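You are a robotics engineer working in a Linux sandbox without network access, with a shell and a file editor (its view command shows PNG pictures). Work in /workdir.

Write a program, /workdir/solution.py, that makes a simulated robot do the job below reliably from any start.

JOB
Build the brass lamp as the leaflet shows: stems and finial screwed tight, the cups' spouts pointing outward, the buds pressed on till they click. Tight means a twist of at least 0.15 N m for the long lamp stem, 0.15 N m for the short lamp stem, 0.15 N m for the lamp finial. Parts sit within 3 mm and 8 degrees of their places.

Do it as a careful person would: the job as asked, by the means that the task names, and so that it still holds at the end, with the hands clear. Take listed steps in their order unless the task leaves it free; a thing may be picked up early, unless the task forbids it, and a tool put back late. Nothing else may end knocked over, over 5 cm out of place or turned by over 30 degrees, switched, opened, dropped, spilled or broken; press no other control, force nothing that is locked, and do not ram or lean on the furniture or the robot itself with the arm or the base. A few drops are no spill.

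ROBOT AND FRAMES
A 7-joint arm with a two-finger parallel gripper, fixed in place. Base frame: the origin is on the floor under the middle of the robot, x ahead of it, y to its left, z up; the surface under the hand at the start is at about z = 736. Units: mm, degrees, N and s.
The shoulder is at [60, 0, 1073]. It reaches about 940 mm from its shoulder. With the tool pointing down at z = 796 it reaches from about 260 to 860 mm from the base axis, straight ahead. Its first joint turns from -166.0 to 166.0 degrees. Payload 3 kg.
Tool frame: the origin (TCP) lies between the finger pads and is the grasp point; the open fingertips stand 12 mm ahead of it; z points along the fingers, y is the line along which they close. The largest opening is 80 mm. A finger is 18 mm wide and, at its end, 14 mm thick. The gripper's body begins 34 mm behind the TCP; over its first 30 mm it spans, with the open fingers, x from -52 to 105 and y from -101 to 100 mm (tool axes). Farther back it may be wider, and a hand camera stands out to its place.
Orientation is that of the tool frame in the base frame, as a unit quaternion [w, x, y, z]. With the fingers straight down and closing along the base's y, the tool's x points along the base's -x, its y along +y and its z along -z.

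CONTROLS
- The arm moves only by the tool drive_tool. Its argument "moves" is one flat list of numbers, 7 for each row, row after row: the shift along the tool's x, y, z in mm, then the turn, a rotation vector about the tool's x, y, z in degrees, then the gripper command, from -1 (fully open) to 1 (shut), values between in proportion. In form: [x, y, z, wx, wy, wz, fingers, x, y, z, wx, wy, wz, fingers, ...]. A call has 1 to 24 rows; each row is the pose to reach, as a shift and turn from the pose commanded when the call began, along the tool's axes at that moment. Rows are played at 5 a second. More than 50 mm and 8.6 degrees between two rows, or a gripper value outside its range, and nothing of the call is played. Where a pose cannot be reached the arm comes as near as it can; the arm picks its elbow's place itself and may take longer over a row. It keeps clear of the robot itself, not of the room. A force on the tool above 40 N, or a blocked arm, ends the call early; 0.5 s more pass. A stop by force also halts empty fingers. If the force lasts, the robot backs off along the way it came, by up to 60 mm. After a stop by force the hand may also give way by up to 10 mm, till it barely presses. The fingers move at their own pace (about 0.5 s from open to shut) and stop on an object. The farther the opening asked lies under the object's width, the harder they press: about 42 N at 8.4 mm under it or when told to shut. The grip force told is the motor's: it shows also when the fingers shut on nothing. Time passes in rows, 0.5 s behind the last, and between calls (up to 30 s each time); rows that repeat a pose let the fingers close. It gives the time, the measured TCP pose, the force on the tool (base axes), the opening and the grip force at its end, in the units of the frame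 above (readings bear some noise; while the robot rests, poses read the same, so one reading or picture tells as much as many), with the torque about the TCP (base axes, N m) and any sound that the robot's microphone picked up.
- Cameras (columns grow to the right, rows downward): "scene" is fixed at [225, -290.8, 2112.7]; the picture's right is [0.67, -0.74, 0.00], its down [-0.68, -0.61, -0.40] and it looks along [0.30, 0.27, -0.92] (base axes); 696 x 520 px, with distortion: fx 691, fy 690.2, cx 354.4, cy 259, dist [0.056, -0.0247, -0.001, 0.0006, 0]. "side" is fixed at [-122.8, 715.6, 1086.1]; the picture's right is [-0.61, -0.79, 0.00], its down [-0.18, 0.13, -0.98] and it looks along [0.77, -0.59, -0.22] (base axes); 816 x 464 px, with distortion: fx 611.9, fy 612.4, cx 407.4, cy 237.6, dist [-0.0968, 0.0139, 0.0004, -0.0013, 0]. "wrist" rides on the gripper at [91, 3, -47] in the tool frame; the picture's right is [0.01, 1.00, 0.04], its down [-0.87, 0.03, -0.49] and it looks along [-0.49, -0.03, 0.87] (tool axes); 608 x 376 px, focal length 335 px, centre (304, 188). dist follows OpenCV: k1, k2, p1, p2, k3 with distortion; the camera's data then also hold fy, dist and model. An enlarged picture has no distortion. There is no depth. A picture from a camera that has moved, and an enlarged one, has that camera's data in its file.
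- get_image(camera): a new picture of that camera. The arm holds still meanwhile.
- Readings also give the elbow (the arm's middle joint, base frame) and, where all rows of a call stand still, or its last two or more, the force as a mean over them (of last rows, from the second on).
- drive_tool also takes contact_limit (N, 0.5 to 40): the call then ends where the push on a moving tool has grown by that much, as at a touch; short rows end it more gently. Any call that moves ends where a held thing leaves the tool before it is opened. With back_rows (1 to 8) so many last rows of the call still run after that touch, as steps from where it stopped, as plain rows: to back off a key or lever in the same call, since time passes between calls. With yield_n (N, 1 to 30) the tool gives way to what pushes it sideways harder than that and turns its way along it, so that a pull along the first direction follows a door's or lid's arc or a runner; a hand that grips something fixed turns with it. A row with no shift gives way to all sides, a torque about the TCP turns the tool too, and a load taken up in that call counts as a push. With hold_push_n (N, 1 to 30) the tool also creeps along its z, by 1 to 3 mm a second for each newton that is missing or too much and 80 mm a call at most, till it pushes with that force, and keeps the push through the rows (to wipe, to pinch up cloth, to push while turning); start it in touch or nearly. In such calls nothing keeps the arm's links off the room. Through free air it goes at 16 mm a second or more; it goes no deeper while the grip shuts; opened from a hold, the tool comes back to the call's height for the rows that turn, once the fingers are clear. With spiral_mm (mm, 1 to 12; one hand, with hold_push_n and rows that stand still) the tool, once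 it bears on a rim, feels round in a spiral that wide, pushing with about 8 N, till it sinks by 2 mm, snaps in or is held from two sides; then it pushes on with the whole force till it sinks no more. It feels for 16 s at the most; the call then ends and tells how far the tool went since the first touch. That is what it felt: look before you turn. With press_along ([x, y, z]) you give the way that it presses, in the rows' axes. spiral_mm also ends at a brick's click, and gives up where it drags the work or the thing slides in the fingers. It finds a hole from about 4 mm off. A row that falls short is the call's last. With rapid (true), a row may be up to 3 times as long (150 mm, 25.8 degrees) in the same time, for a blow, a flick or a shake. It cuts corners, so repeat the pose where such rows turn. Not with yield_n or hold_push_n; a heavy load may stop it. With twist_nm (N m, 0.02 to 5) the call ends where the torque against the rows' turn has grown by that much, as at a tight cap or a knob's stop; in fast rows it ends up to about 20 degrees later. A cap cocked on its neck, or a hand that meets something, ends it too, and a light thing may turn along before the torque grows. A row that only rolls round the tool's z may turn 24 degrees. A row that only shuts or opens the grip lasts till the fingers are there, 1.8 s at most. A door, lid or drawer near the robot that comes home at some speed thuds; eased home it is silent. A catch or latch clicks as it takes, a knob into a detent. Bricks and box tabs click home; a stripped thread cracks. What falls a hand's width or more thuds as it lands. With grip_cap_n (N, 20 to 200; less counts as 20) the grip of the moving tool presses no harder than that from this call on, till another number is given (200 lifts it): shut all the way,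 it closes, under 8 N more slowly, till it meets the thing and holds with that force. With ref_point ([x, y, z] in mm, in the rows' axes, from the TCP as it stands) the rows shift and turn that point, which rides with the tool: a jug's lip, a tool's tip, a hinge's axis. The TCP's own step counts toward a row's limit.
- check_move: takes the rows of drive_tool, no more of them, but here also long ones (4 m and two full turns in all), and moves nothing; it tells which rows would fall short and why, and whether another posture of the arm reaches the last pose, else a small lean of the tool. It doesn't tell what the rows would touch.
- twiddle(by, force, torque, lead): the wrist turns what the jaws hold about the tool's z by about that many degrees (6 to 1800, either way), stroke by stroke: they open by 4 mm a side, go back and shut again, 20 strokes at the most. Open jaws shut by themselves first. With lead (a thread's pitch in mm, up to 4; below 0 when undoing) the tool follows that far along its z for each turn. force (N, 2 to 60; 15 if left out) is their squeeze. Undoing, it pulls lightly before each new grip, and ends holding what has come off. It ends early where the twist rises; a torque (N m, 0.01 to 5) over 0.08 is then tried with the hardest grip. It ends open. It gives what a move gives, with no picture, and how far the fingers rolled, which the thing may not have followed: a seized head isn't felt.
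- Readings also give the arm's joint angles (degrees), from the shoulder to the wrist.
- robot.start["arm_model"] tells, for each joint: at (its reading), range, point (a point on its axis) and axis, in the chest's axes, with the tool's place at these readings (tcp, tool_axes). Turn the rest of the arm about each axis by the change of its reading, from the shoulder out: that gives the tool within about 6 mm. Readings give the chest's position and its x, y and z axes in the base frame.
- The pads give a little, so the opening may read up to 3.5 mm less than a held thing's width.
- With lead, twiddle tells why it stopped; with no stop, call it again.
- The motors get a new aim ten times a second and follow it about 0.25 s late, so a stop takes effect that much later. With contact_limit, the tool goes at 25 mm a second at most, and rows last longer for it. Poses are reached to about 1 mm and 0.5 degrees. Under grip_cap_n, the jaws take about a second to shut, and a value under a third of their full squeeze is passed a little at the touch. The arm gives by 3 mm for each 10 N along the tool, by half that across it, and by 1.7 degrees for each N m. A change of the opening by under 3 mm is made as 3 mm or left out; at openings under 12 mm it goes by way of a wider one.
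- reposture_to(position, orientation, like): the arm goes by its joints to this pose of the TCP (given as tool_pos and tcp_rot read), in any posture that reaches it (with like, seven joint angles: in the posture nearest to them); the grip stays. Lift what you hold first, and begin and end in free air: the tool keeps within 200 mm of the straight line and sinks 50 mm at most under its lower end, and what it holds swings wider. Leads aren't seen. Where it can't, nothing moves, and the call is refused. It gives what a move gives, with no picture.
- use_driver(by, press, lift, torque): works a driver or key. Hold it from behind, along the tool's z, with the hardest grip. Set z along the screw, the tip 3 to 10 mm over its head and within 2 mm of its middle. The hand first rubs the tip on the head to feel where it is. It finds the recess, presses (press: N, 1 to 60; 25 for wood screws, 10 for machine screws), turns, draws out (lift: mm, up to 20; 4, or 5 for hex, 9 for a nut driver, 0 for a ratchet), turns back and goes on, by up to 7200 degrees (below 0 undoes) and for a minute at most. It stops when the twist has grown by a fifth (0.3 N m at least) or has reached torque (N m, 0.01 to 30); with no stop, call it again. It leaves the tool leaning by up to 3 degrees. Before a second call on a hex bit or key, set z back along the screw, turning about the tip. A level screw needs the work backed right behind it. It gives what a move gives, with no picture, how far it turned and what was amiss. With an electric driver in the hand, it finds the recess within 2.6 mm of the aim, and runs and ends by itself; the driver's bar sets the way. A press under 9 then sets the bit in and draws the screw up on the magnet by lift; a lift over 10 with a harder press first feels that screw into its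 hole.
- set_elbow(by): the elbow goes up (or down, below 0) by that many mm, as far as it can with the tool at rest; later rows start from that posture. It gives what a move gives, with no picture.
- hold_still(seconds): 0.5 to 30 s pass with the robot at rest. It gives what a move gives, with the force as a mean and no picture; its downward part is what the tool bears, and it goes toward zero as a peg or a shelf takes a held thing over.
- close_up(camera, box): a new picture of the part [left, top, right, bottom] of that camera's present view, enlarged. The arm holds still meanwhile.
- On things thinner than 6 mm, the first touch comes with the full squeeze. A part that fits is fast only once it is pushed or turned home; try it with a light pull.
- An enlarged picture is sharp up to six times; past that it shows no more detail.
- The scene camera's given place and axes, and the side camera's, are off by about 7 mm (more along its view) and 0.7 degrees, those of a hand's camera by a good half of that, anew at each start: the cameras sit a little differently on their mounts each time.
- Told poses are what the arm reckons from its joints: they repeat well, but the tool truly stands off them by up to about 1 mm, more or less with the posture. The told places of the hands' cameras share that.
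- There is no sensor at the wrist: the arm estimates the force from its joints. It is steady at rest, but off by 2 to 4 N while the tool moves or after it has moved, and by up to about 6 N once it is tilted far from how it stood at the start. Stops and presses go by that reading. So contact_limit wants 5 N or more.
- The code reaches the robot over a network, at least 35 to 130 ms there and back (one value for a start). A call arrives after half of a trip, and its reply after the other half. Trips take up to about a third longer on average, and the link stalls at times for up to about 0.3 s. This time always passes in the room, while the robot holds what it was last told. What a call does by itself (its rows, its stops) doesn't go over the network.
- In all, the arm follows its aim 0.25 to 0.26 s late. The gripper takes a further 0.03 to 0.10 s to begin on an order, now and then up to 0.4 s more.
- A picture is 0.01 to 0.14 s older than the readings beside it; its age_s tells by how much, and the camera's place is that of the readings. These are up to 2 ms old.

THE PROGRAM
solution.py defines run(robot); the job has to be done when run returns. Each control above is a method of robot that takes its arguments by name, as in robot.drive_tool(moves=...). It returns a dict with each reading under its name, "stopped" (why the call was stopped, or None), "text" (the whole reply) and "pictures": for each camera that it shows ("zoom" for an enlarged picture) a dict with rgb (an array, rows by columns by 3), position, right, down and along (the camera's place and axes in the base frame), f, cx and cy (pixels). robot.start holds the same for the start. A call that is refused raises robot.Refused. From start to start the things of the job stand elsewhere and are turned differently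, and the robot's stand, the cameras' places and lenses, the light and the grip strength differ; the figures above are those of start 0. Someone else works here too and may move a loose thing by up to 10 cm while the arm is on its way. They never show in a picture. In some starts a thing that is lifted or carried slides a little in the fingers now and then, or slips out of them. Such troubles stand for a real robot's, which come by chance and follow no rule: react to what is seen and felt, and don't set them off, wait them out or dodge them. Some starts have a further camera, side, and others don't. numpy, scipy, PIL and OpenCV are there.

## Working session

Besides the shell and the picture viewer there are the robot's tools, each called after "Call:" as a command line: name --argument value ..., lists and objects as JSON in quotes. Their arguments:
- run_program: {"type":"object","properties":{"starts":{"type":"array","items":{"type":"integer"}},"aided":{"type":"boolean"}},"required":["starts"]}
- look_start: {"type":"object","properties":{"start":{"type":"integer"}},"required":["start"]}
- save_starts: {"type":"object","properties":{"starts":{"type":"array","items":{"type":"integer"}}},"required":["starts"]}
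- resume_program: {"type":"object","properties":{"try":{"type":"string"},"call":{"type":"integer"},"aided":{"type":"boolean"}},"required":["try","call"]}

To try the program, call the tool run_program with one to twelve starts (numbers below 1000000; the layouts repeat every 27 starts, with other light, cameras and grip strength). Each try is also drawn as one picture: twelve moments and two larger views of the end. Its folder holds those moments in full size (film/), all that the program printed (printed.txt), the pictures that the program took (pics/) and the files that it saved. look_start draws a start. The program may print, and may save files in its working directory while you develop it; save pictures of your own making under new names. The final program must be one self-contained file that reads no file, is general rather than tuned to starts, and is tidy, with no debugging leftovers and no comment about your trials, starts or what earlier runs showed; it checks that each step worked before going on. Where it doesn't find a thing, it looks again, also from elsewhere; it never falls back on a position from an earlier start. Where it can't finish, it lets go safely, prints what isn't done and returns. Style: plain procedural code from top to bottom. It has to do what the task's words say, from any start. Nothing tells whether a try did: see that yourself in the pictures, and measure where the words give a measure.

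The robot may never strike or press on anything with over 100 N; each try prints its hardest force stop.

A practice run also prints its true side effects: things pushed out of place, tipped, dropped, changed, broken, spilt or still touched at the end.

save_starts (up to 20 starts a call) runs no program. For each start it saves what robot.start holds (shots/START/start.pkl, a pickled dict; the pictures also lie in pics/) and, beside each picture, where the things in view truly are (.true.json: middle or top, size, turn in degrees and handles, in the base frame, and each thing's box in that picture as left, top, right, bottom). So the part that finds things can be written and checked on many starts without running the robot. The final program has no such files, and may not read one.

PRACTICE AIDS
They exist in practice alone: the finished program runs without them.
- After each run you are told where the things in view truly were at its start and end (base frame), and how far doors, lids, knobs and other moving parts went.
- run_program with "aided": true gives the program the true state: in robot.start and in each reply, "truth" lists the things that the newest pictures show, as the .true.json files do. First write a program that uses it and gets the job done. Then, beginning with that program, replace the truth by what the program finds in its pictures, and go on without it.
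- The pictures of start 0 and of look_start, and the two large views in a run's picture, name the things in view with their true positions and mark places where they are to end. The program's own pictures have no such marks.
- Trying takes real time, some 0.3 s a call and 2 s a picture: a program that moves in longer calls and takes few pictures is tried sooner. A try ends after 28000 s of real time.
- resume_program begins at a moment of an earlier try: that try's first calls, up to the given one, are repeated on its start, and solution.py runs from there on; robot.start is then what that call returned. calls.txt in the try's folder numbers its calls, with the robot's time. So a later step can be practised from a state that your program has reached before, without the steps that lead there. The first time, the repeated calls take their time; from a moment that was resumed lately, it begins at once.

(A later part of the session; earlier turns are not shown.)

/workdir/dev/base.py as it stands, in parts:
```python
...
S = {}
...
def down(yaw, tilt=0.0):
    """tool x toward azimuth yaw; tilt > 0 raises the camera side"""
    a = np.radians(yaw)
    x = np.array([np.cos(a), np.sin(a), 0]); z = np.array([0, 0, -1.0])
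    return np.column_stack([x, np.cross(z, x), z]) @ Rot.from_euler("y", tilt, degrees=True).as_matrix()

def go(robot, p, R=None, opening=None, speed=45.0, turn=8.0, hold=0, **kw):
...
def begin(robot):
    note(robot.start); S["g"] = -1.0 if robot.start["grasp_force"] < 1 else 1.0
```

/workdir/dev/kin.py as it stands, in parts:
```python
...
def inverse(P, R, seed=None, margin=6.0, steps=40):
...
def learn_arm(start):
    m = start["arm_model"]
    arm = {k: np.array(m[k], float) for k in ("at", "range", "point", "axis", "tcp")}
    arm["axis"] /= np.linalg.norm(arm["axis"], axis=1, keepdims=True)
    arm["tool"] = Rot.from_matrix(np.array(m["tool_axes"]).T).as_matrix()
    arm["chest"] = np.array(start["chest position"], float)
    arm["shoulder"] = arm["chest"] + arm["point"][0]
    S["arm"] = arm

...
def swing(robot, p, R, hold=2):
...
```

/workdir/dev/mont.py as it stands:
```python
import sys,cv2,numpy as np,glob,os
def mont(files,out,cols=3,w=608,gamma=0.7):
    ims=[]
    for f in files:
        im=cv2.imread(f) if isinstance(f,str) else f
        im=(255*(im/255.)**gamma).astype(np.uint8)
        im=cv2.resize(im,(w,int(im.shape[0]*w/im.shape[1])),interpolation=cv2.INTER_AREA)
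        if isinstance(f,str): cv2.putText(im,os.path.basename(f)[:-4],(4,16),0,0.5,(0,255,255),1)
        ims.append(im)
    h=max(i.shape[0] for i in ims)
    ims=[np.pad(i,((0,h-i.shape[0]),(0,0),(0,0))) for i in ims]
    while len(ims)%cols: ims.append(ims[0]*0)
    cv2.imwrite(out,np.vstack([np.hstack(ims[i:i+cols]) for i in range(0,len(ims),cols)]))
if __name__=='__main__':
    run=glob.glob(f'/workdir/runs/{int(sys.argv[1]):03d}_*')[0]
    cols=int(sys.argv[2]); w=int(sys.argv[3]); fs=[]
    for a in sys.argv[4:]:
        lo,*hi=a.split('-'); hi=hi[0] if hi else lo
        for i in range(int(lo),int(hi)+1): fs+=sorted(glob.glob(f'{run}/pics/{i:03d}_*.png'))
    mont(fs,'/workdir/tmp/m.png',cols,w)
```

View /workdir/tmp/m.png

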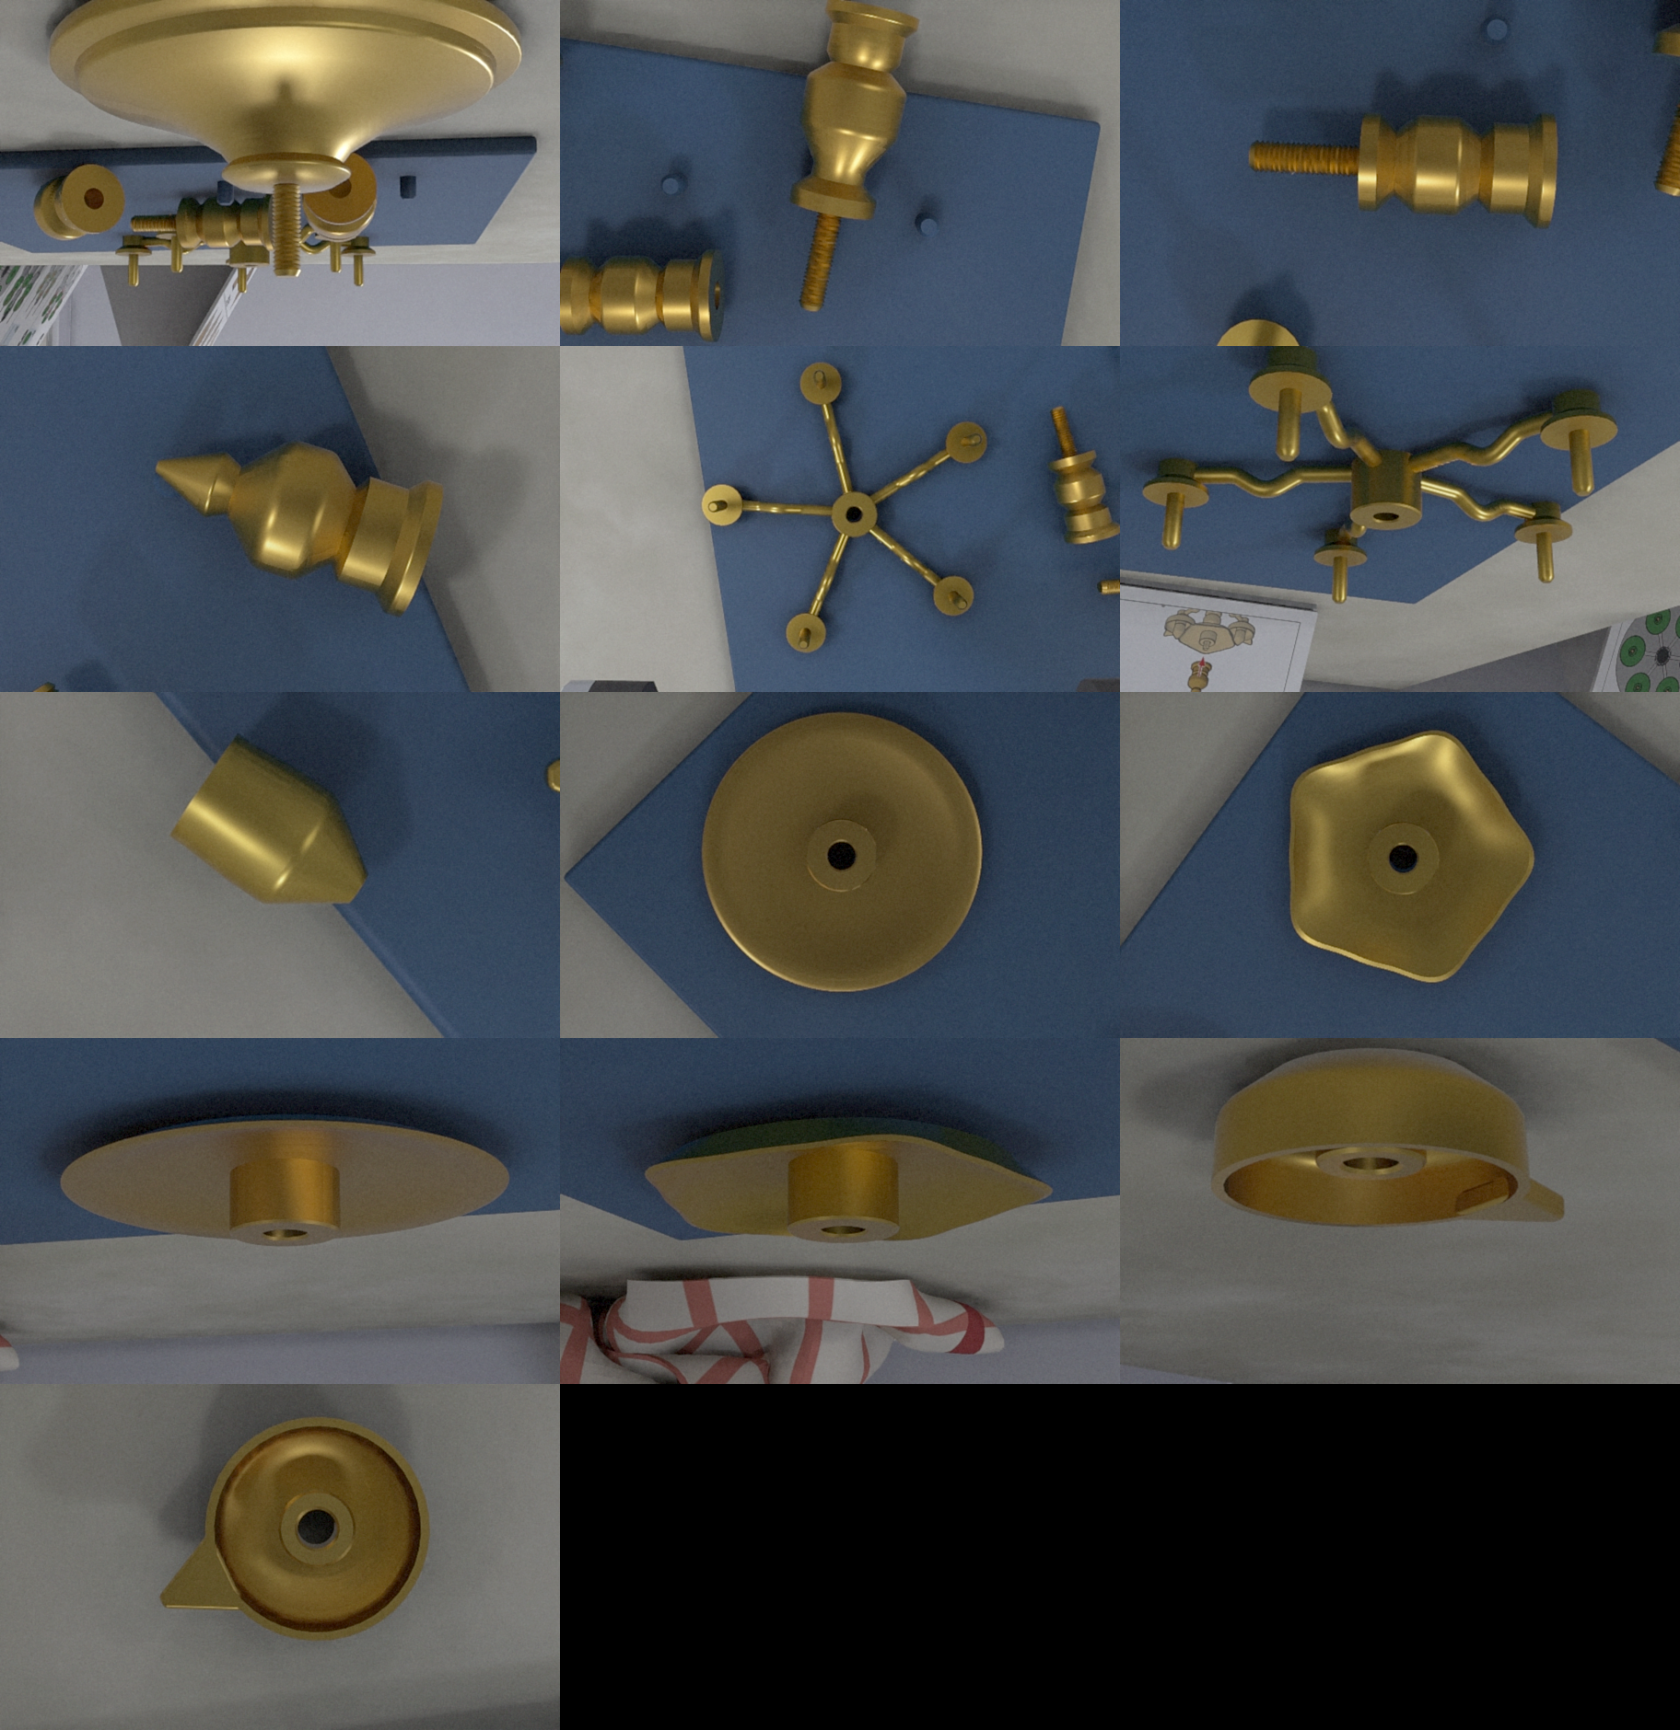

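```bash
cd /workdir && python3 - <<'EOF'
import pickle,sys,cv2,numpy as np,json
out,T=pickle.load(open('runs/006_start5/e2.pkl','rb'))
D={o[0]:o for o in out}
def proj(pic,P):
    d=P-pic['position']; return np.stack([d@pic['right'],d@pic['down']],-1)/(d@pic['along'])[...,None]*pic['f']+[pic['cx'],pic['cy']]
def rect(pic,O,ex,ey,xr,yr,s):
    X,Y=np.meshgrid(np.arange(xr[0],xr[1],1/s),np.arange(yr[1],yr[0],-1/s))
    uv=proj(pic,O+X[...,None]*ex+Y[...,None]*ey).astype(np.float32)
    im=cv2.remap(pic['rgb'],uv[...,0],uv[...,1],cv2.INTER_CUBIC)
    return im,X,Y
def grid(im,xr,yr,s):
    im=(255*(im[...,::-1]/255.)**0.6).astype(np.uint8).copy(); o=im.copy()
    for x in range(int(np.ceil(xr[0]/5))*5,xr[1],5):
        u=int(round((x-xr[0])*s)); cv2.line(o,(u,0),(u,im.shape[0]),(255,255,255),1)
        if x%10==0: cv2.putText(im,str(x),(u+1,12),0,0.4,(0,255,255),1);cv2.putText(o,str(x),(u+1,12),0,0.4,(0,255,255),1)
    for y in range(int(np.ceil(yr[0]/5))*5,yr[1],5):
        v=int(round((yr[1]-y)*s)); cv2.line(o,(0,v),(im.shape[1],v),(255,255,255),1)
        if y%10==0: cv2.putText(im,str(y),(1,v),0,0.4,(0,255,255),1);cv2.putText(o,str(y),(1,v),0,0.4,(0,255,255),1)
    return cv2.addWeighted(im,0.75,o,0.25,0)
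ims=[]
for tag,L,s in [('long',91,9),('short',72,10),('finial',55,12),('bud',21,20)]:
    _,P,pic,_,_=D[tag]
    im,X,Y=rect(pic,P,np.array([1,0,0.]),np.array([0,1,0.]),(-60,60),(-60,60),8)
    f=im.astype(float); m=(np.log((f[...,1]+3)/(f[...,2]+3))>0.35).astype(np.uint8)
    n,lab=cv2.connectedComponents(m); m=lab==lab[480,480]
    pts=np.c_[X[m],Y[m]]; c=pts.mean(0); u=np.linalg.svd(pts-c,full_matrices=False)[2][0]
    t=(pts-c)@u
    if (t**3).mean()<0: u=-u;t=-t
    ex=np.r_[u,0]; ey=np.cross([0,0,1],ex); O=P+np.r_[c,0]+ex*(t.max()-L)
    print(tag,t.max()-t.min())
    yr=(-18,18) if tag!='bud' else (-10,10)
    im,_,_=rect(pic,O,ex,ey,(-5,L+4),yr,s); ims.append(grid(im,(-5,L+4),yr,s))
for tag,h,xr,yr,s in [('footlow',66,(-70,30),(-5,70),7),('cuplow',14,(-25,30),(-8,22),14),('dishlow',15,(-48,48),(-8,25),9),('bowllow',16,(-48,48),(-8,25),9)]:
    _,P,pic,_,_=D[tag]; v=P-pic['position']; ex=np.cross(v,[0,0,1]); ex/=np.linalg.norm(ex)
    im,_,_=rect(pic,P-[0,0,h/2],ex,np.array([0,0,1.]),xr,yr,s); ims.append(grid(im,xr,yr,s))
W=900
def pad(i,h): return np.pad(i,((0,h-i.shape[0]),(0,W-i.shape[1]),(0,0)))
rows=[]
for i in range(0,8,2):
    h=max(ims[i].shape[0],ims[i+1].shape[0]); rows.append(np.hstack([pad(ims[i],h),pad(ims[i+1],h)]))
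cv2.imwrite('tmp/m.png',np.vstack(rows))
EOF
```

```text
long 94.67863239253896
short 75.34720907984092
finial 58.059757544530726
bud 21.844209571391158
```

View /workdir/tmp/m.png

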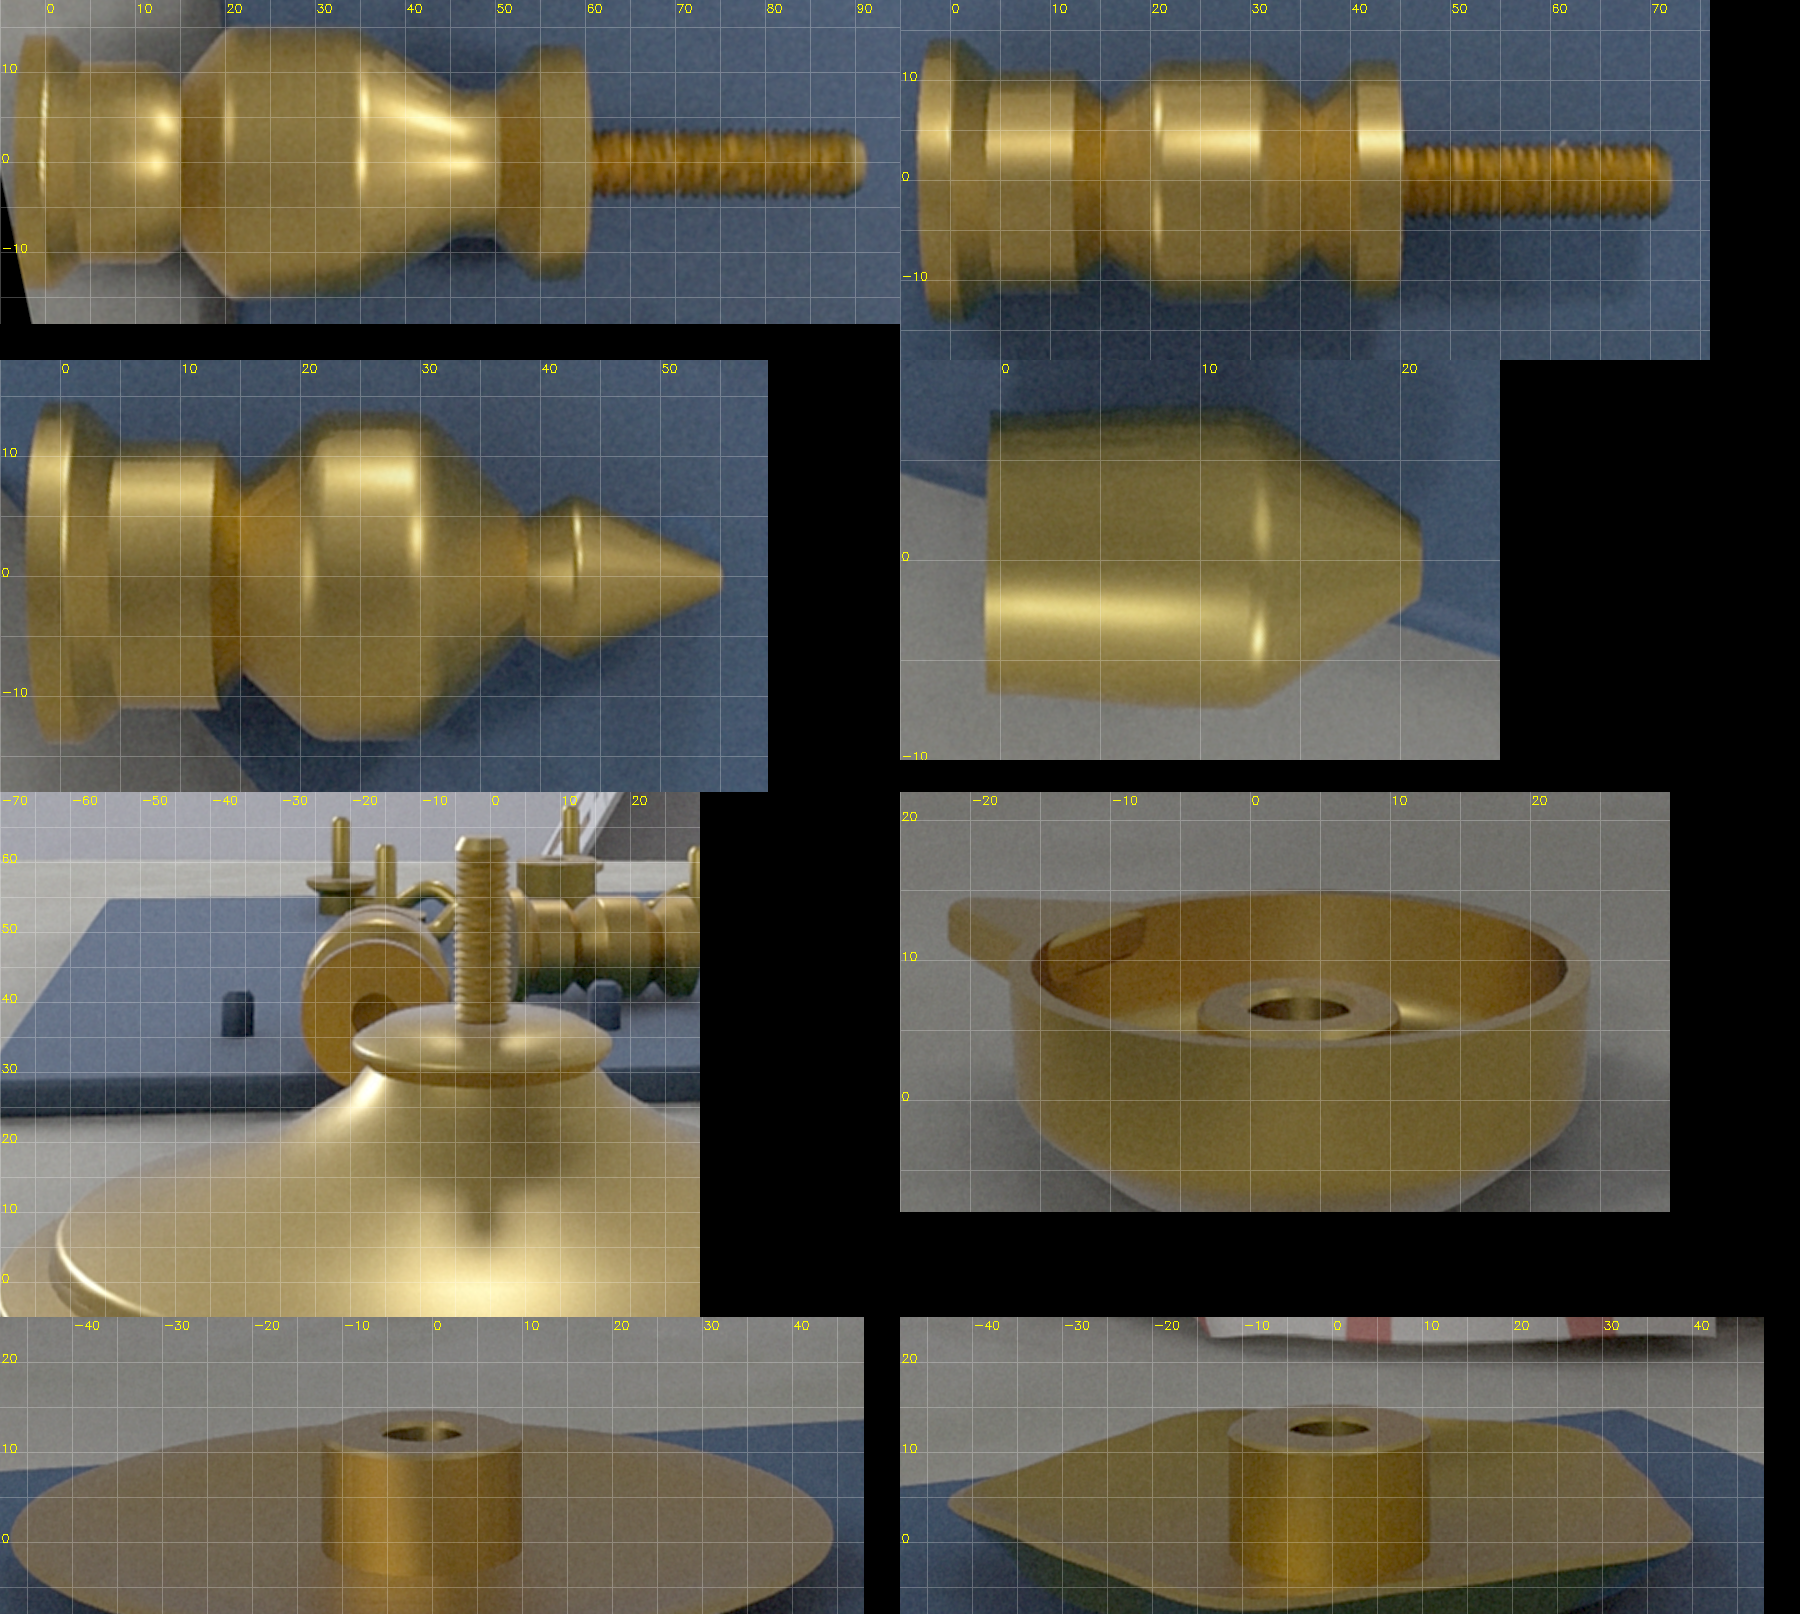

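```bash
cd /workdir && cat > dev/vis0.py <<'EOF'
import numpy as np, cv2
from scipy.spatial.transform import Rotation as Rot
def ring(r,z,n=40,at=(0,0)):
    a=np.arange(n)*2*np.pi/n
    return np.c_[at[0]+r*np.cos(a),at[1]+r*np.sin(a),np.full(n,float(z))]
def lathe(*runs,n=40,at=(0,0)):
    return [np.vstack([ring(r,z,n,at) for r,z in run]) for run in runs]
def mkview(pic,fix=np.zeros(6)):
    f=cv2.GaussianBlur(pic['rgb'].astype(np.float32),(0,0),0.7)
    tone=np.log((f[...,1]+4)/(f[...,2]+4))
    core=(tone>0.42).astype(np.uint8)
    near=cv2.dilate(core,cv2.getStructuringElement(2,(15,15)))
    w=(1-near).astype(np.float32)
    soft=cv2.blur(tone*w,(5,5))/np.maximum(cv2.blur(w,(5,5)),1e-3)
    from scipy.ndimage import distance_transform_edt
    idx=distance_transform_edt(near,return_distances=False,return_indices=True)
    bg=soft[idx[0],idx[1]]
    level=tone-np.where(near,bg+0.25*(0.85-bg),0.42)
    A=np.column_stack([pic['right'],pic['down'],pic['along']])
    v=dict(level=level,C0=np.array(pic['position'],float),A0=Rot.from_matrix(A).as_matrix(),f=pic['f'],c=np.array([pic['cx'],pic['cy']])-0.5,rgb=pic['rgb'])
    setfix(v,fix); return v
def setfix(v,fix):
    v['C']=v['C0']+v['A0']@fix[:3]; v['A']=v['A0']@Rot.from_rotvec(fix[3:]).as_matrix()
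def project(v,P):
    d=(P-v['C'])@v['A']; return d[...,:2]/d[...,2:]*v['f']+v['c']
def outline(pieces,p,R,v,step=4):
    mask=np.zeros(v['level'].shape,np.uint8); X=[];N=[]
    for piece in pieces:
        W=piece@R.T+p; uv=project(v,W)
        i=cv2.convexHull(uv.astype(np.float32),returnPoints=False)[:,0]
        cv2.fillConvexPoly(mask,np.round(uv[i]*16).astype(np.int32),1,shift=4)
        i=np.r_[i,i[0]]; e=np.diff(uv[i],axis=0); L=np.linalg.norm(e,axis=1)+1e-9; cum=np.r_[0,np.cumsum(L)]
        s=np.arange(step/2,cum[-1],step); k=np.searchsorted(cum,s)-1; t=((s-cum[k])/L[k])[:,None]
        X.append(W[i[k]]*(1-t)+W[i[k+1]]*t); N.append(np.c_[e[k,1],-e[k,0]]/L[k,None])
    X=np.vstack(X);N=np.vstack(N); uv=project(v,X); o=np.round(uv+2*N).astype(int); h,w=mask.shape
    ok=(o[:,0]>3)&(o[:,0]<w-4)&(o[:,1]>3)&(o[:,1]<h-4); ok[ok]=mask[o[ok,1],o[ok,0]]==0
    return X[ok],N[ok],uv[ok],mask
def edges(v,uv,N,reach):
    s=np.arange(-reach,reach+1.0); m=(uv[:,None]+s[:,None]*N[:,None]).astype(np.float32)
    g=cv2.remap(v['level'],m[...,0],m[...,1],cv2.INTER_LINEAR,borderMode=cv2.BORDER_REPLICATE)
    cross=(g[:,:-1]>0)&(g[:,1:]<=0)
    at=s[:-1]+g[:,:-1]/np.where(cross,g[:,:-1]-g[:,1:],1)-0.5
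    k=np.argmin(np.where(cross,np.abs(at),1e9),1); r=np.arange(len(uv))
    return at[r,k],cross[r,k]
def fit(pieces,p,R,views,prior=(1e-3,1e-3,1e-3,1e-1,1e-1,1e-1),reaches=(8,6,4,3,2,2,1.5,1.5),fix=None):
    p0,R0=p.copy(),R.copy()
    for reach in reaches:
        Js,es=[],[];n=0
        for v in views:
            X,N,uv,_=outline(pieces,p,R,v); d=(X-v['C'])@v['A']; mm=d[:,2]/v['f']
            e,ok=edges(v,uv,N,int(np.ceil(reach/mm.mean()))+1); n+=len(e)
            g=np.c_[N,-(N*d[:,:2]).sum(1)/d[:,2]]; G=g@v['A'].T
            Js.append(np.c_[G,np.cross(X-p,G),-g,-np.cross(d,g)][ok]); es.append((e*mm)[ok])
        per=[np.median(np.abs(e)) for e in es]
        J=np.vstack(Js);e=np.concatenate(es); w=1/(1+(e/(reach/4))**2)/len(e)*len(views)
        pr=np.r_[np.array(prior,float),[1e6]*6 if fix is None else [0.03]*3+[10]*3]**2
        off=np.r_[p0-p,Rot.from_matrix(R0@R.T).as_rotvec(),np.zeros(6) if fix is None else -fix]
        x=np.linalg.solve((J.T*w)@J+np.diag(pr),(J.T*w)@e+pr*off)
        p=p+x[:3];R=Rot.from_rotvec(x[3:6]).as_matrix()@R
        if fix is not None:
            fix=fix+x[6:]
            for v in views:setfix(v,fix)
    return p,R,dict(rms=np.sqrt(np.mean(np.minimum(e**2,1))),found=len(e)/n,per=np.round(per,2),fix=fix,bias=np.median(e))
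def draw(pieces,p,R,v):
    im=cv2.resize(v['rgb'][...,::-1],None,fx=2,fy=2); X,N,uv,_=outline(pieces,p,R,v,3)
    for u in uv: cv2.circle(im,tuple(np.round((u+0.5)*2-0.5).astype(int)),1,(0,0,255),-1)
    return im
EOF
cat > dev/t1.py <<'EOF'
import pickle,sys,time
from vis0 import *
from mont import mont
np.set_printoptions(precision=2,suppress=True)
out,T=pickle.load(open('../runs/006_start5/e2.pkl','rb'))
FOOT=lathe([(66.5,0),(67,0.6),(67,4),(61,5.5)],[(61,5),(60,10),(50,16),(36,21.5),(25,26)],[(25,26),(16,32.5)],[(16,32.5),(18.5,34),(18.5,35.5),(8,39)],[(3.9,39),(3.9,65),(3,66)],n=72)
V=[mkview(o[2]) for o in out[:8]]
P=out[0][1]-[0,0,33]
for v in V:
    p,R,i=fit(FOOT,P,np.eye(3),[v],prior=[1e-3]*3+[1e4]*3); print(p-P,i)
t=time.time()
p,R,i=fit(FOOT,P,np.eye(3),V,prior=[1e-3]*3+[1e4]*3,fix=np.zeros(6)); print(p-P,i,np.degrees(i['fix'][3:]),time.time()-t)
fix=i['fix']
for v in V:
    q,R,i=fit(FOOT,p,np.eye(3),[v],prior=[1e-3]*3+[1e4]*3); print(q-p,v['A'].T@(q-p),i['rms'])
V.append(mkview(out[8][2],fix))
mont([draw(FOOT,p,R,v) for v in (V[1],V[2],V[7],V[8])],'../tmp/m.png',2,900)
EOF
cd dev && python3 t1.py
```

```text
[-0.56  4.34  3.31] {'rms': np.float64(0.1261833513367925), 'found': 1.0, 'per': array([0.08]), 'fix': None, 'bias': np.float64(-0.015286218071962118)}
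[-4.56  0.7   3.17] {'rms': np.float64(0.20893138023583768), 'found': 1.0, 'per': array([0.14]), 'fix': None, 'bias': np.float64(-0.01933631313605009)}
[-3.75  0.71  5.96] {'rms': np.float64(0.1719136390605307), 'found': 1.0, 'per': array([0.11]), 'fix': None, 'bias': np.float64(0.017332741776514407)}
[-0.89 -3.82  3.6 ] {'rms': np.float64(0.19054279752241818), 'found': 0.9854368932038835, 'per': array([0.1]), 'fix': None, 'bias': np.float64(-0.010741485224132513)}
[3.36 0.45 3.94] {'rms': np.float64(0.26373988391521946), 'found': 0.9805825242718447, 'per': array([0.2]), 'fix': None, 'bias': np.float64(-0.05176055332468927)}
[ 2.35 -0.2   6.24] {'rms': np.float64(0.182976316568375), 'found': 1.0, 'per': array([0.13]), 'fix': None, 'bias': np.float64(0.016322748169446125)}
[-1.09 -3.07  6.2 ] {'rms': np.float64(0.17951380319849256), 'found': 1.0, 'per': array([0.11]), 'fix': None, 'bias': np.float64(0.004390649356900988)}
[-4.52  0.39  1.03] {'rms': np.float64(0.39105740190147575), 'found': 0.9957805907172996, 'per': array([0.21]), 'fix': None, 'bias': np.float64(-0.013147238819845045)}
[-0.73  0.29  2.19] {'rms': np.float64(0.29179655105419766), 'found': 0.9912126537785588, 'per': array([0.11, 0.15, 0.13, 0.09, 0.19, 0.14, 0.15, 0.42]), 'fix': array([-0.48,  0.35,  3.75, -0.01, -0.  ,  0.  ]), 'bias': np.float64(0.002054480350799075)} [-0.42 -0.15  0.04] 0.05649232864379883
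[ 0.07 -0.14 -0.3 ] [ 0.03 -0.05  0.34] 0.13150832301796214
[ 0.36  0.28 -0.39] [0.17 0.13 0.56] 0.1405991315035718
[ 0.06 -0.03  0.25] [-0.04  0.07 -0.24] 0.16347146131558465
[-0.05  0.04  0.03] [0.04 0.06 0.01] 0.15759320719105901
[-0.05  0.25  0.42] [-0.26  0.22 -0.35] 0.19603078939771162
[ 0.01 -0.08  0.54] [ 0.08  0.06 -0.53] 0.1745487701007749
[ 0.09 -0.29  0.51] [-0.01 -0.26 -0.54] 0.1883525909914271
[ 0.28 -0.06 -0.93] [-0.13 -0.6   0.75] 0.3710093526255105
```

View /workdir/tmp/m.png

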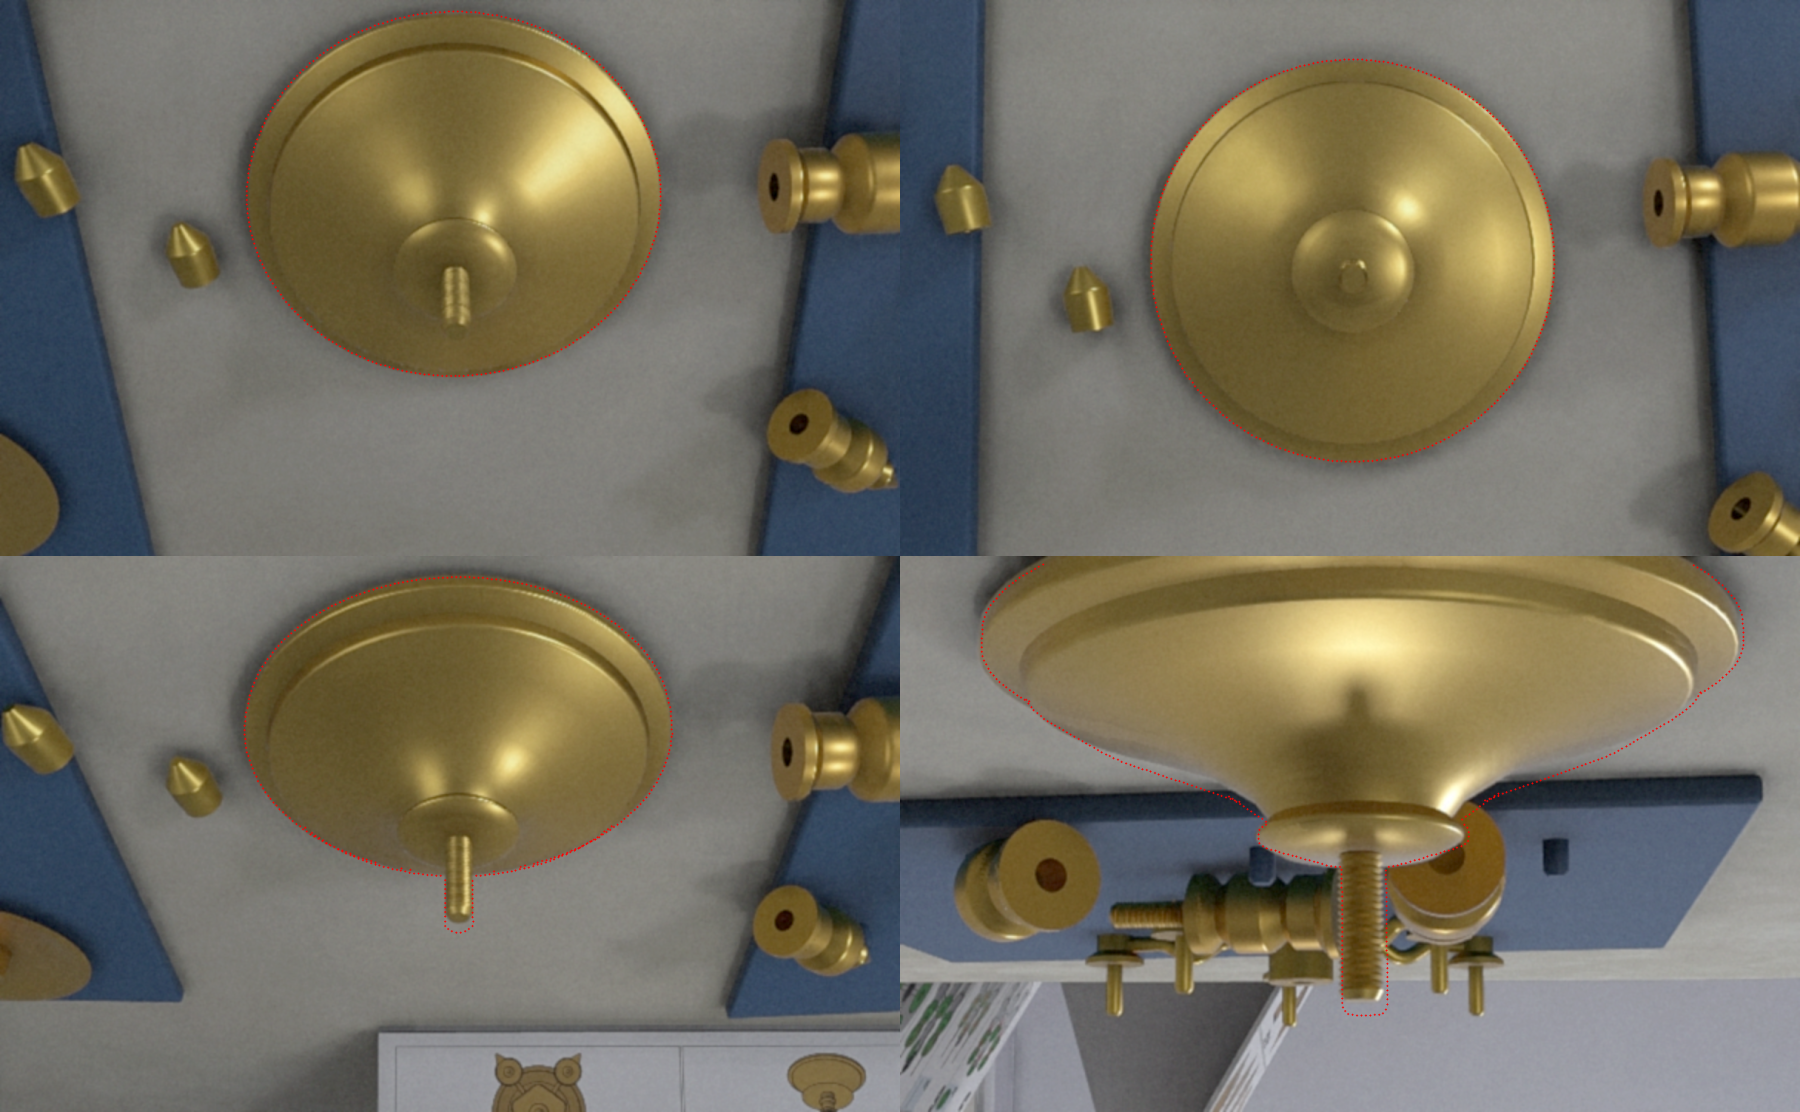

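```bash
cd /workdir/dev && cat > shapefit.py <<'EOF'
from vis0 import *
from scipy.optimize import least_squares
def sdist(pieces,p,R,v,E):
    out=np.full(len(E),1e9)
    for piece in pieces:
        uv=project(v,piece@R.T+p); h=uv[cv2.convexHull(uv.astype(np.float32),returnPoints=False)[:,0]]
        e=np.roll(h,-1,0)-h; L=np.linalg.norm(e,axis=1); k=L>1e-3; n=np.c_[e[k,1],-e[k,0]]/L[k,None]
        out=np.minimum(out,(E@n.T-(h[k]*n).sum(1)).max(1))
    return out*((p-v['C'])@v['A'][:,2])/v['f']
def shapefit(build,th,items,fixes,sig=2.0,free_fix=True,rounds=(3,2,1.2)):
    """items: dict(p,R,views,fix(index),pp(prior weights 6), ptrue)"""
    th0=np.array(th,float); th=th0.copy(); nf=len(fixes)
    for reach in rounds:
        for it in items:
            it['E']=[]
            for v in it['views']:
                setfix(v,fixes[it['fix']])
                X,N,uv,_=outline(build(th),it['p'],it['R'],v,5); mm=((X-v['C'])@v['A'][:,2]).mean()/v['f']
                e,ok=edges(v,uv,N,int(reach/mm)+1); it['E'].append((uv+e[:,None]*N)[ok])
        def res(x):
            r=[(x[:len(th)]-th0)/sig*0.3]; pcs=build(x[:len(th)]); k=len(th)
            F=x[k:k+6*nf].reshape(-1,6)*[1,1,1,.01,.01,.01]; k+=6*nf
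            r.append((F*[.1,.1,.1,50,50,50]).ravel() if free_fix else ((F-fixes)*[100,100,100,1e4,1e4,1e4]).ravel())
            for it in items:
                d=x[k:k+6];k+=6; p=it['p']+d[:3]; R=Rot.from_rotvec(d[3:]*.01).as_matrix()@it['R']
                r.append(np.r_[p-it.get('pt',it['p']),d[3:]]*it['pp'])
                for v,E in zip(it['views'],it['E']):
                    setfix(v,F[it['fix']]); r.append(sdist(pcs,p,R,v,E))
            return np.concatenate(r)
        x=np.r_[th,(np.array(fixes)/[1,1,1,.01,.01,.01]).ravel(),np.zeros(6*len(items))]
        def jac(x):
            r0=res(x); return np.array([(res(x+0.02*e)-r0)/0.02 for e in np.eye(len(x))]).T
        s=least_squares(res,x,jac,loss='cauchy',f_scale=0.3,max_nfev=8); x=s.x; res(x)
        th=x[:len(th)];k=len(th); fixes=x[k:k+6*nf].reshape(-1,6)*[1,1,1,.01,.01,.01];k+=6*nf
        for it in items:
            d=x[k:k+6];k+=6; it['p']=it['p']+d[:3]; it['R']=Rot.from_rotvec(d[3:]*.01).as_matrix()@it['R']
    print('med',np.median(np.abs(s.fun)))
    return th,fixes
EOF
cat > e3.py <<'EOF'
def run(robot):
    begin(robot); learn_arm(robot.start); t=time.time(); out=[]
    w=robot.start["pictures"]["wrist"]; cp=S["R"].T@(w["position"]-S["p"]); ca=S["R"].T@w["along"]
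    T={}
    for th in robot.start["truth"]["things"] if isinstance(robot.start["truth"],dict) and "things" in robot.start["truth"] else robot.start["truth"]:
        T.setdefault(th["name"],[]).append(th)
    def view(th,relyaw,tilt,dist,size,off=(0,0,0)):
        P=np.array(th["centre"],float); az=np.degrees(np.arctan2(P[1],P[0]-60))
        R=down(az+relyaw,tilt); p=P-R@ca*dist-R@cp+R@np.array(off,float)
        if not inverse(p,R)[1][0]: return
        if S["p"][2]<880: go(robot,[*S["p"][:2],880])
        if p[2]<880:
            if swing(robot,np.array([*p[:2],880]),R,0) is None: return
            go(robot,p,R,hold=2)
        elif swing(robot,p,R) is None: return
        Rc=R@Rw; d=Rc.T@(P-p-R@cp); u=d[:2]/d[2]*w["f"]+[304,188]
        h=size/2/d[2]*w["f"]*np.linalg.norm(d)/d[2]
        box=np.clip([u[0]-h,u[1]-h,u[0]+h,u[1]+h],0,[608,376,608,376])
        pic=robot.close_up(camera="wrist",box=box.tolist())["pictures"]["zoom"]
        out.append((th["name"],th,pic,S["p"],S["R"]))
    Rw=S["R"].T@np.column_stack([w["right"],w["down"],w["along"]])
    F=T["lamp foot"][0]
    for ry,tl,d in [(90,0,200),(180,0,200),(180,0,380),(180,29,220),(270,0,260),(360,0,200),(360,29,300),(270,29,200),(180,-25,240)]:
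        view(F,ry,tl,d,160)
    for name,size in [("long lamp stem",105),("short lamp stem",85),("five-armed lamp branch",185),("lamp finial",70),("round drip dish",105),("five-lipped oil bowl",100),("lamp bud",40),("spouted oil cup",65)]:
        for ry,tl,d in [(180,-25,260),(180,0,180),(270,0,180),(350,29,200),(350,0,330)]:
            view(T[name][0],ry,tl,d,size)
    for op in (80,50,24,15,0):
        go(robot,S["p"],opening=op,hold=3); out.append(("fingers",S["r"]["opening"],robot.get_image(camera="wrist")["pictures"]["wrist"],S["p"],S["R"]))
    pickle.dump((out,T),open("e3.pkl","wb")); print("\n"*2500,time.time()-t)
EOF
cd .. && cat dev/base.py dev/kin.py dev/e3.py > solution.py
```

```text
(no output)
```

Call:
run_program --starts '[15,21,26]' --aided true

```text
start 15: the program ran to its end; ended at 200 s after 156 calls; force stops 0; side effects: none; picture: runs/007_start15/film.png
truly, at the start (base frame, mm): lamp foot middle [561.0, 116.0, 771.0], turned -21.0 degrees; round drip dish middle [761.0, 9.0, 754.0], turned 105.0 degrees; five-armed lamp branch middle [528.0, 536.0, 761.0], turned -32.0 degrees; five-lipped oil bowl middle [805.0, -167.0, 754.0], turned 76.0 degrees; spouted oil cup middle [463.0, -88.0, 745.0], turned 5.0 degrees; spouted oil cup middle [567.0, -154.0, 753.0], turned -20.0 degrees; spouted oil cup middle [648.0, -83.0, 753.0], turned 14.0 degrees; spouted oil cup middle [620.0, -11.0, 753.0], turned -3.0 degrees; spouted oil cup middle [695.0, -278.0, 745.0], turned 161.0 degrees; long lamp stem middle [443.0, 304.0, 761.0], turned -78.0 degrees; short lamp stem middle [501.0, 371.0, 759.0], turned 152.0 degrees; lamp finial middle [725.0, 194.0, 752.0], turned -19.0 degrees; lamp bud middle [680.0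, 20.0, 757.0], turned 105.0 degrees; lamp bud middle [706.0, -167.0, 754.0], turned -28.0 degrees; lamp bud middle [729.0, -205.0, 754.0], turned -69.0 degrees; lamp bud middle [719.0, -125.0, 757.0], turned 105.0 degrees
truly, at the end (base frame, mm): lamp foot middle [561.0, 116.0, 771.0], turned -21.0 degrees; round drip dish middle [761.0, 9.0, 754.0], turned 105.0 degrees; five-armed lamp branch middle [528.0, 536.0, 761.0], turned -32.0 degrees; five-lipped oil bowl middle [805.0, -167.0, 754.0], turned 76.0 degrees; spouted oil cup middle [463.0, -88.0, 745.0], turned 5.0 degrees; spouted oil cup middle [567.0, -154.0, 753.0], turned -20.0 degrees; spouted oil cup middle [648.0, -83.0, 753.0], turned 14.0 degrees; spouted oil cup middle [620.0, -11.0, 753.0], turned -3.0 degrees; spouted oil cup middle [695.0, -278.0, 745.0], turned 161.0 degrees; long lamp stem middle [443.0, 304.0, 761.0], turned -78.0 degrees; short lamp stem middle [501.0, 371.0, 759.0], turned 152.0 degrees; lamp finial middle [725.0, 194.0, 752.0], turned -19.0 degrees; lamp bud middle [680.0, 20.0, 757.0], turned 105.0 degrees; lamp bud middle [706.0, -167.0, 754.0], turned -28.0 degrees; lamp bud middle [729.0, -205.0, 754.0], turned -69.0 degrees; lamp bud middle [719.0, -125.0, 757.0], turned 105.0 degrees



























































































































































































































































































































































































































































































































































































































































































































































































































































































































































































































































































































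






















































































































































































































































































































































































































































































































































































































































































































































































































































































































































































































































































































































































































































































































































































































































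 171.100670337677

start 21: the program ran to its end; ended at 219 s after 158 calls; force stops 0; side effects: none; picture: runs/007_start21/film.png
truly, at the start (base frame, mm): lamp foot middle [536.0, 184.0, 771.0], turned 119.0 degrees; round drip dish middle [781.0, 40.0, 753.0], turned 105.0 degrees; five-armed lamp branch middle [561.0, 555.0, 760.0], turned -122.0 degrees; five-lipped oil bowl middle [816.0, -92.0, 754.0], turned 105.0 degrees; spouted oil cup middle [598.0, -87.0, 753.0], turned -9.0 degrees; spouted oil cup middle [456.0, -128.0, 745.0], turned -39.0 degrees; spouted oil cup middle [539.0, -230.0, 745.0], turned 151.0 degrees; spouted oil cup middle [633.0, 15.0, 753.0], turned 165.0 degrees; spouted oil cup middle [728.0, -241.0, 745.0], turned -153.0 degrees; long lamp stem middle [423.0, 347.0, 752.0], turned -95.0 degrees; short lamp stem middle [551.0, 359.0, 782.0], turned -124.0 degrees; lamp finial middle [752.0, 251.0, 751.0], turned 47.0 degrees; lamp bud middle [683.0, -81.0, 753.0], turned 48.0 degrees; lamp bud middle [713.0, 3.0, 756.0], turned 105.0 degrees; lamp bud middle [726.0, -46.0, 756.0], turned 105.0 degrees; lamp bud middle [902.0, -135.0, 748.0], turned 15.0 degrees
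truly, at the end (base frame, mm): lamp foot middle [536.0, 184.0, 771.0], turned 119.0 degrees; round drip dish middle [781.0, 40.0, 753.0], turned 105.0 degrees; five-armed lamp branch middle [561.0, 555.0, 760.0], turned -122.0 degrees; five-lipped oil bowl middle [816.0, -92.0, 754.0], turned 105.0 degrees; spouted oil cup middle [598.0, -87.0, 753.0], turned -9.0 degrees; spouted oil cup middle [456.0, -128.0, 745.0], turned -39.0 degrees; spouted oil cup middle [539.0, -230.0, 745.0], turned 151.0 degrees; spouted oil cup middle [633.0, 15.0, 753.0], turned 165.0 degrees; spouted oil cup middle [728.0, -241.0, 745.0], turned -153.0 degrees; long lamp stem middle [423.0, 347.0, 752.0], turned -95.0 degrees; short lamp stem middle [551.0, 359.0, 782.0], turned -124.0 degrees; lamp finial middle [752.0, 251.0, 751.0], turned 47.0 degrees; lamp bud middle [683.0, -81.0, 753.0], turned 48.0 degrees; lamp bud middle [713.0, 3.0, 756.0], turned 105.0 degrees; lamp bud middle [726.0, -46.0, 756.0], turned 105.0 degrees; lamp bud middle [902.0, -135.0, 748.0], turned 15.0 degrees

























































































































































































































































































































































































































































































































































































































































































































































































































































































































































































































































































































































































































































































































































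






















































































































































































































































































































































































































































































































































































































































































































































































































































































































































































































































































































































































































 184.06957864761353

start 26: the program ran to its end; ended at 187 s after 139 calls; force stops 0; side effects: none; picture: runs/007_start26/film.png
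truly, at the start (base frame, mm): lamp foot middle [529.0, 114.0, 780.0], turned 22.0 degrees; round drip dish middle [745.0, -10.0, 762.0], turned 101.0 degrees; five-armed lamp branch middle [544.0, 428.0, 769.0], turned 157.0 degrees; five-lipped oil bowl middle [790.0, -163.0, 763.0], turned 116.0 degrees; spouted oil cup middle [394.0, -60.0, 754.0], turned 86.0 degrees; spouted oil cup middle [646.0, -262.0, 754.0], turned 106.0 degrees; spouted oil cup middle [540.0, -313.0, 754.0], turned 154.0 degrees; spouted oil cup middle [600.0, -73.0, 762.0], turned 59.0 degrees; spouted oil cup middle [633.0, -142.0, 762.0], turned 4.0 degrees; long lamp stem middle [457.0, 248.0, 766.0], turned -31.0 degrees; short lamp stem middle [581.0, 295.0, 766.0], turned 177.0 degrees; lamp finial middle [705.0, 140.0, 760.0], turned 104.0 degrees; lamp bud middle [666.0, 6.0, 765.0], turned 101.0 degrees; lamp bud middle [565.0, 21.0, 762.0], turned 115.0 degrees; lamp bud middle [538.0, -31.0, 762.0], turned 28.0 degrees; lamp bud middle [711.0, -186.0, 762.0], turned -94.0 degrees
truly, at the end (base frame, mm): lamp foot middle [529.0, 114.0, 780.0], turned 22.0 degrees; round drip dish middle [745.0, -10.0, 762.0], turned 101.0 degrees; five-armed lamp branch middle [544.0, 428.0, 769.0], turned 157.0 degrees; five-lipped oil bowl middle [790.0, -163.0, 763.0], turned 116.0 degrees; spouted oil cup middle [394.0, -60.0, 754.0], turned 86.0 degrees; spouted oil cup middle [646.0, -262.0, 754.0], turned 106.0 degrees; spouted oil cup middle [540.0, -313.0, 754.0], turned 154.0 degrees; spouted oil cup middle [600.0, -73.0, 762.0], turned 59.0 degrees; spouted oil cup middle [633.0, -142.0, 762.0], turned 4.0 degrees; long lamp stem middle [457.0, 248.0, 766.0], turned -31.0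 degrees; short lamp stem middle [581.0, 295.0, 766.0], turned 177.0 degrees; lamp finial middle [705.0, 140.0, 760.0], turned 104.0 degrees; lamp bud middle [666.0, 6.0, 765.0], turned 101.0 degrees; lamp bud middle [565.0, 21.0, 762.0], turned 115.0 degrees; lamp bud middle [538.0, -31.0, 762.0], turned 28.0 degrees; lamp bud middle [711.0, -186.0, 762.0], turned -94.0 degrees


































































































































































































































































































































































































































































































































































































































































































































































































































































































































































































































































































































































































































































































































































































































































































































































































































































































































































































































































































































































































































































































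













































































































































































































































































































































































































































































 158.33981037139893
```

```bash
ls /workdir/runs
```

```text
003_start0
004_start0
005_start0
006_start5
007_start15
007_start21
007_start26
```

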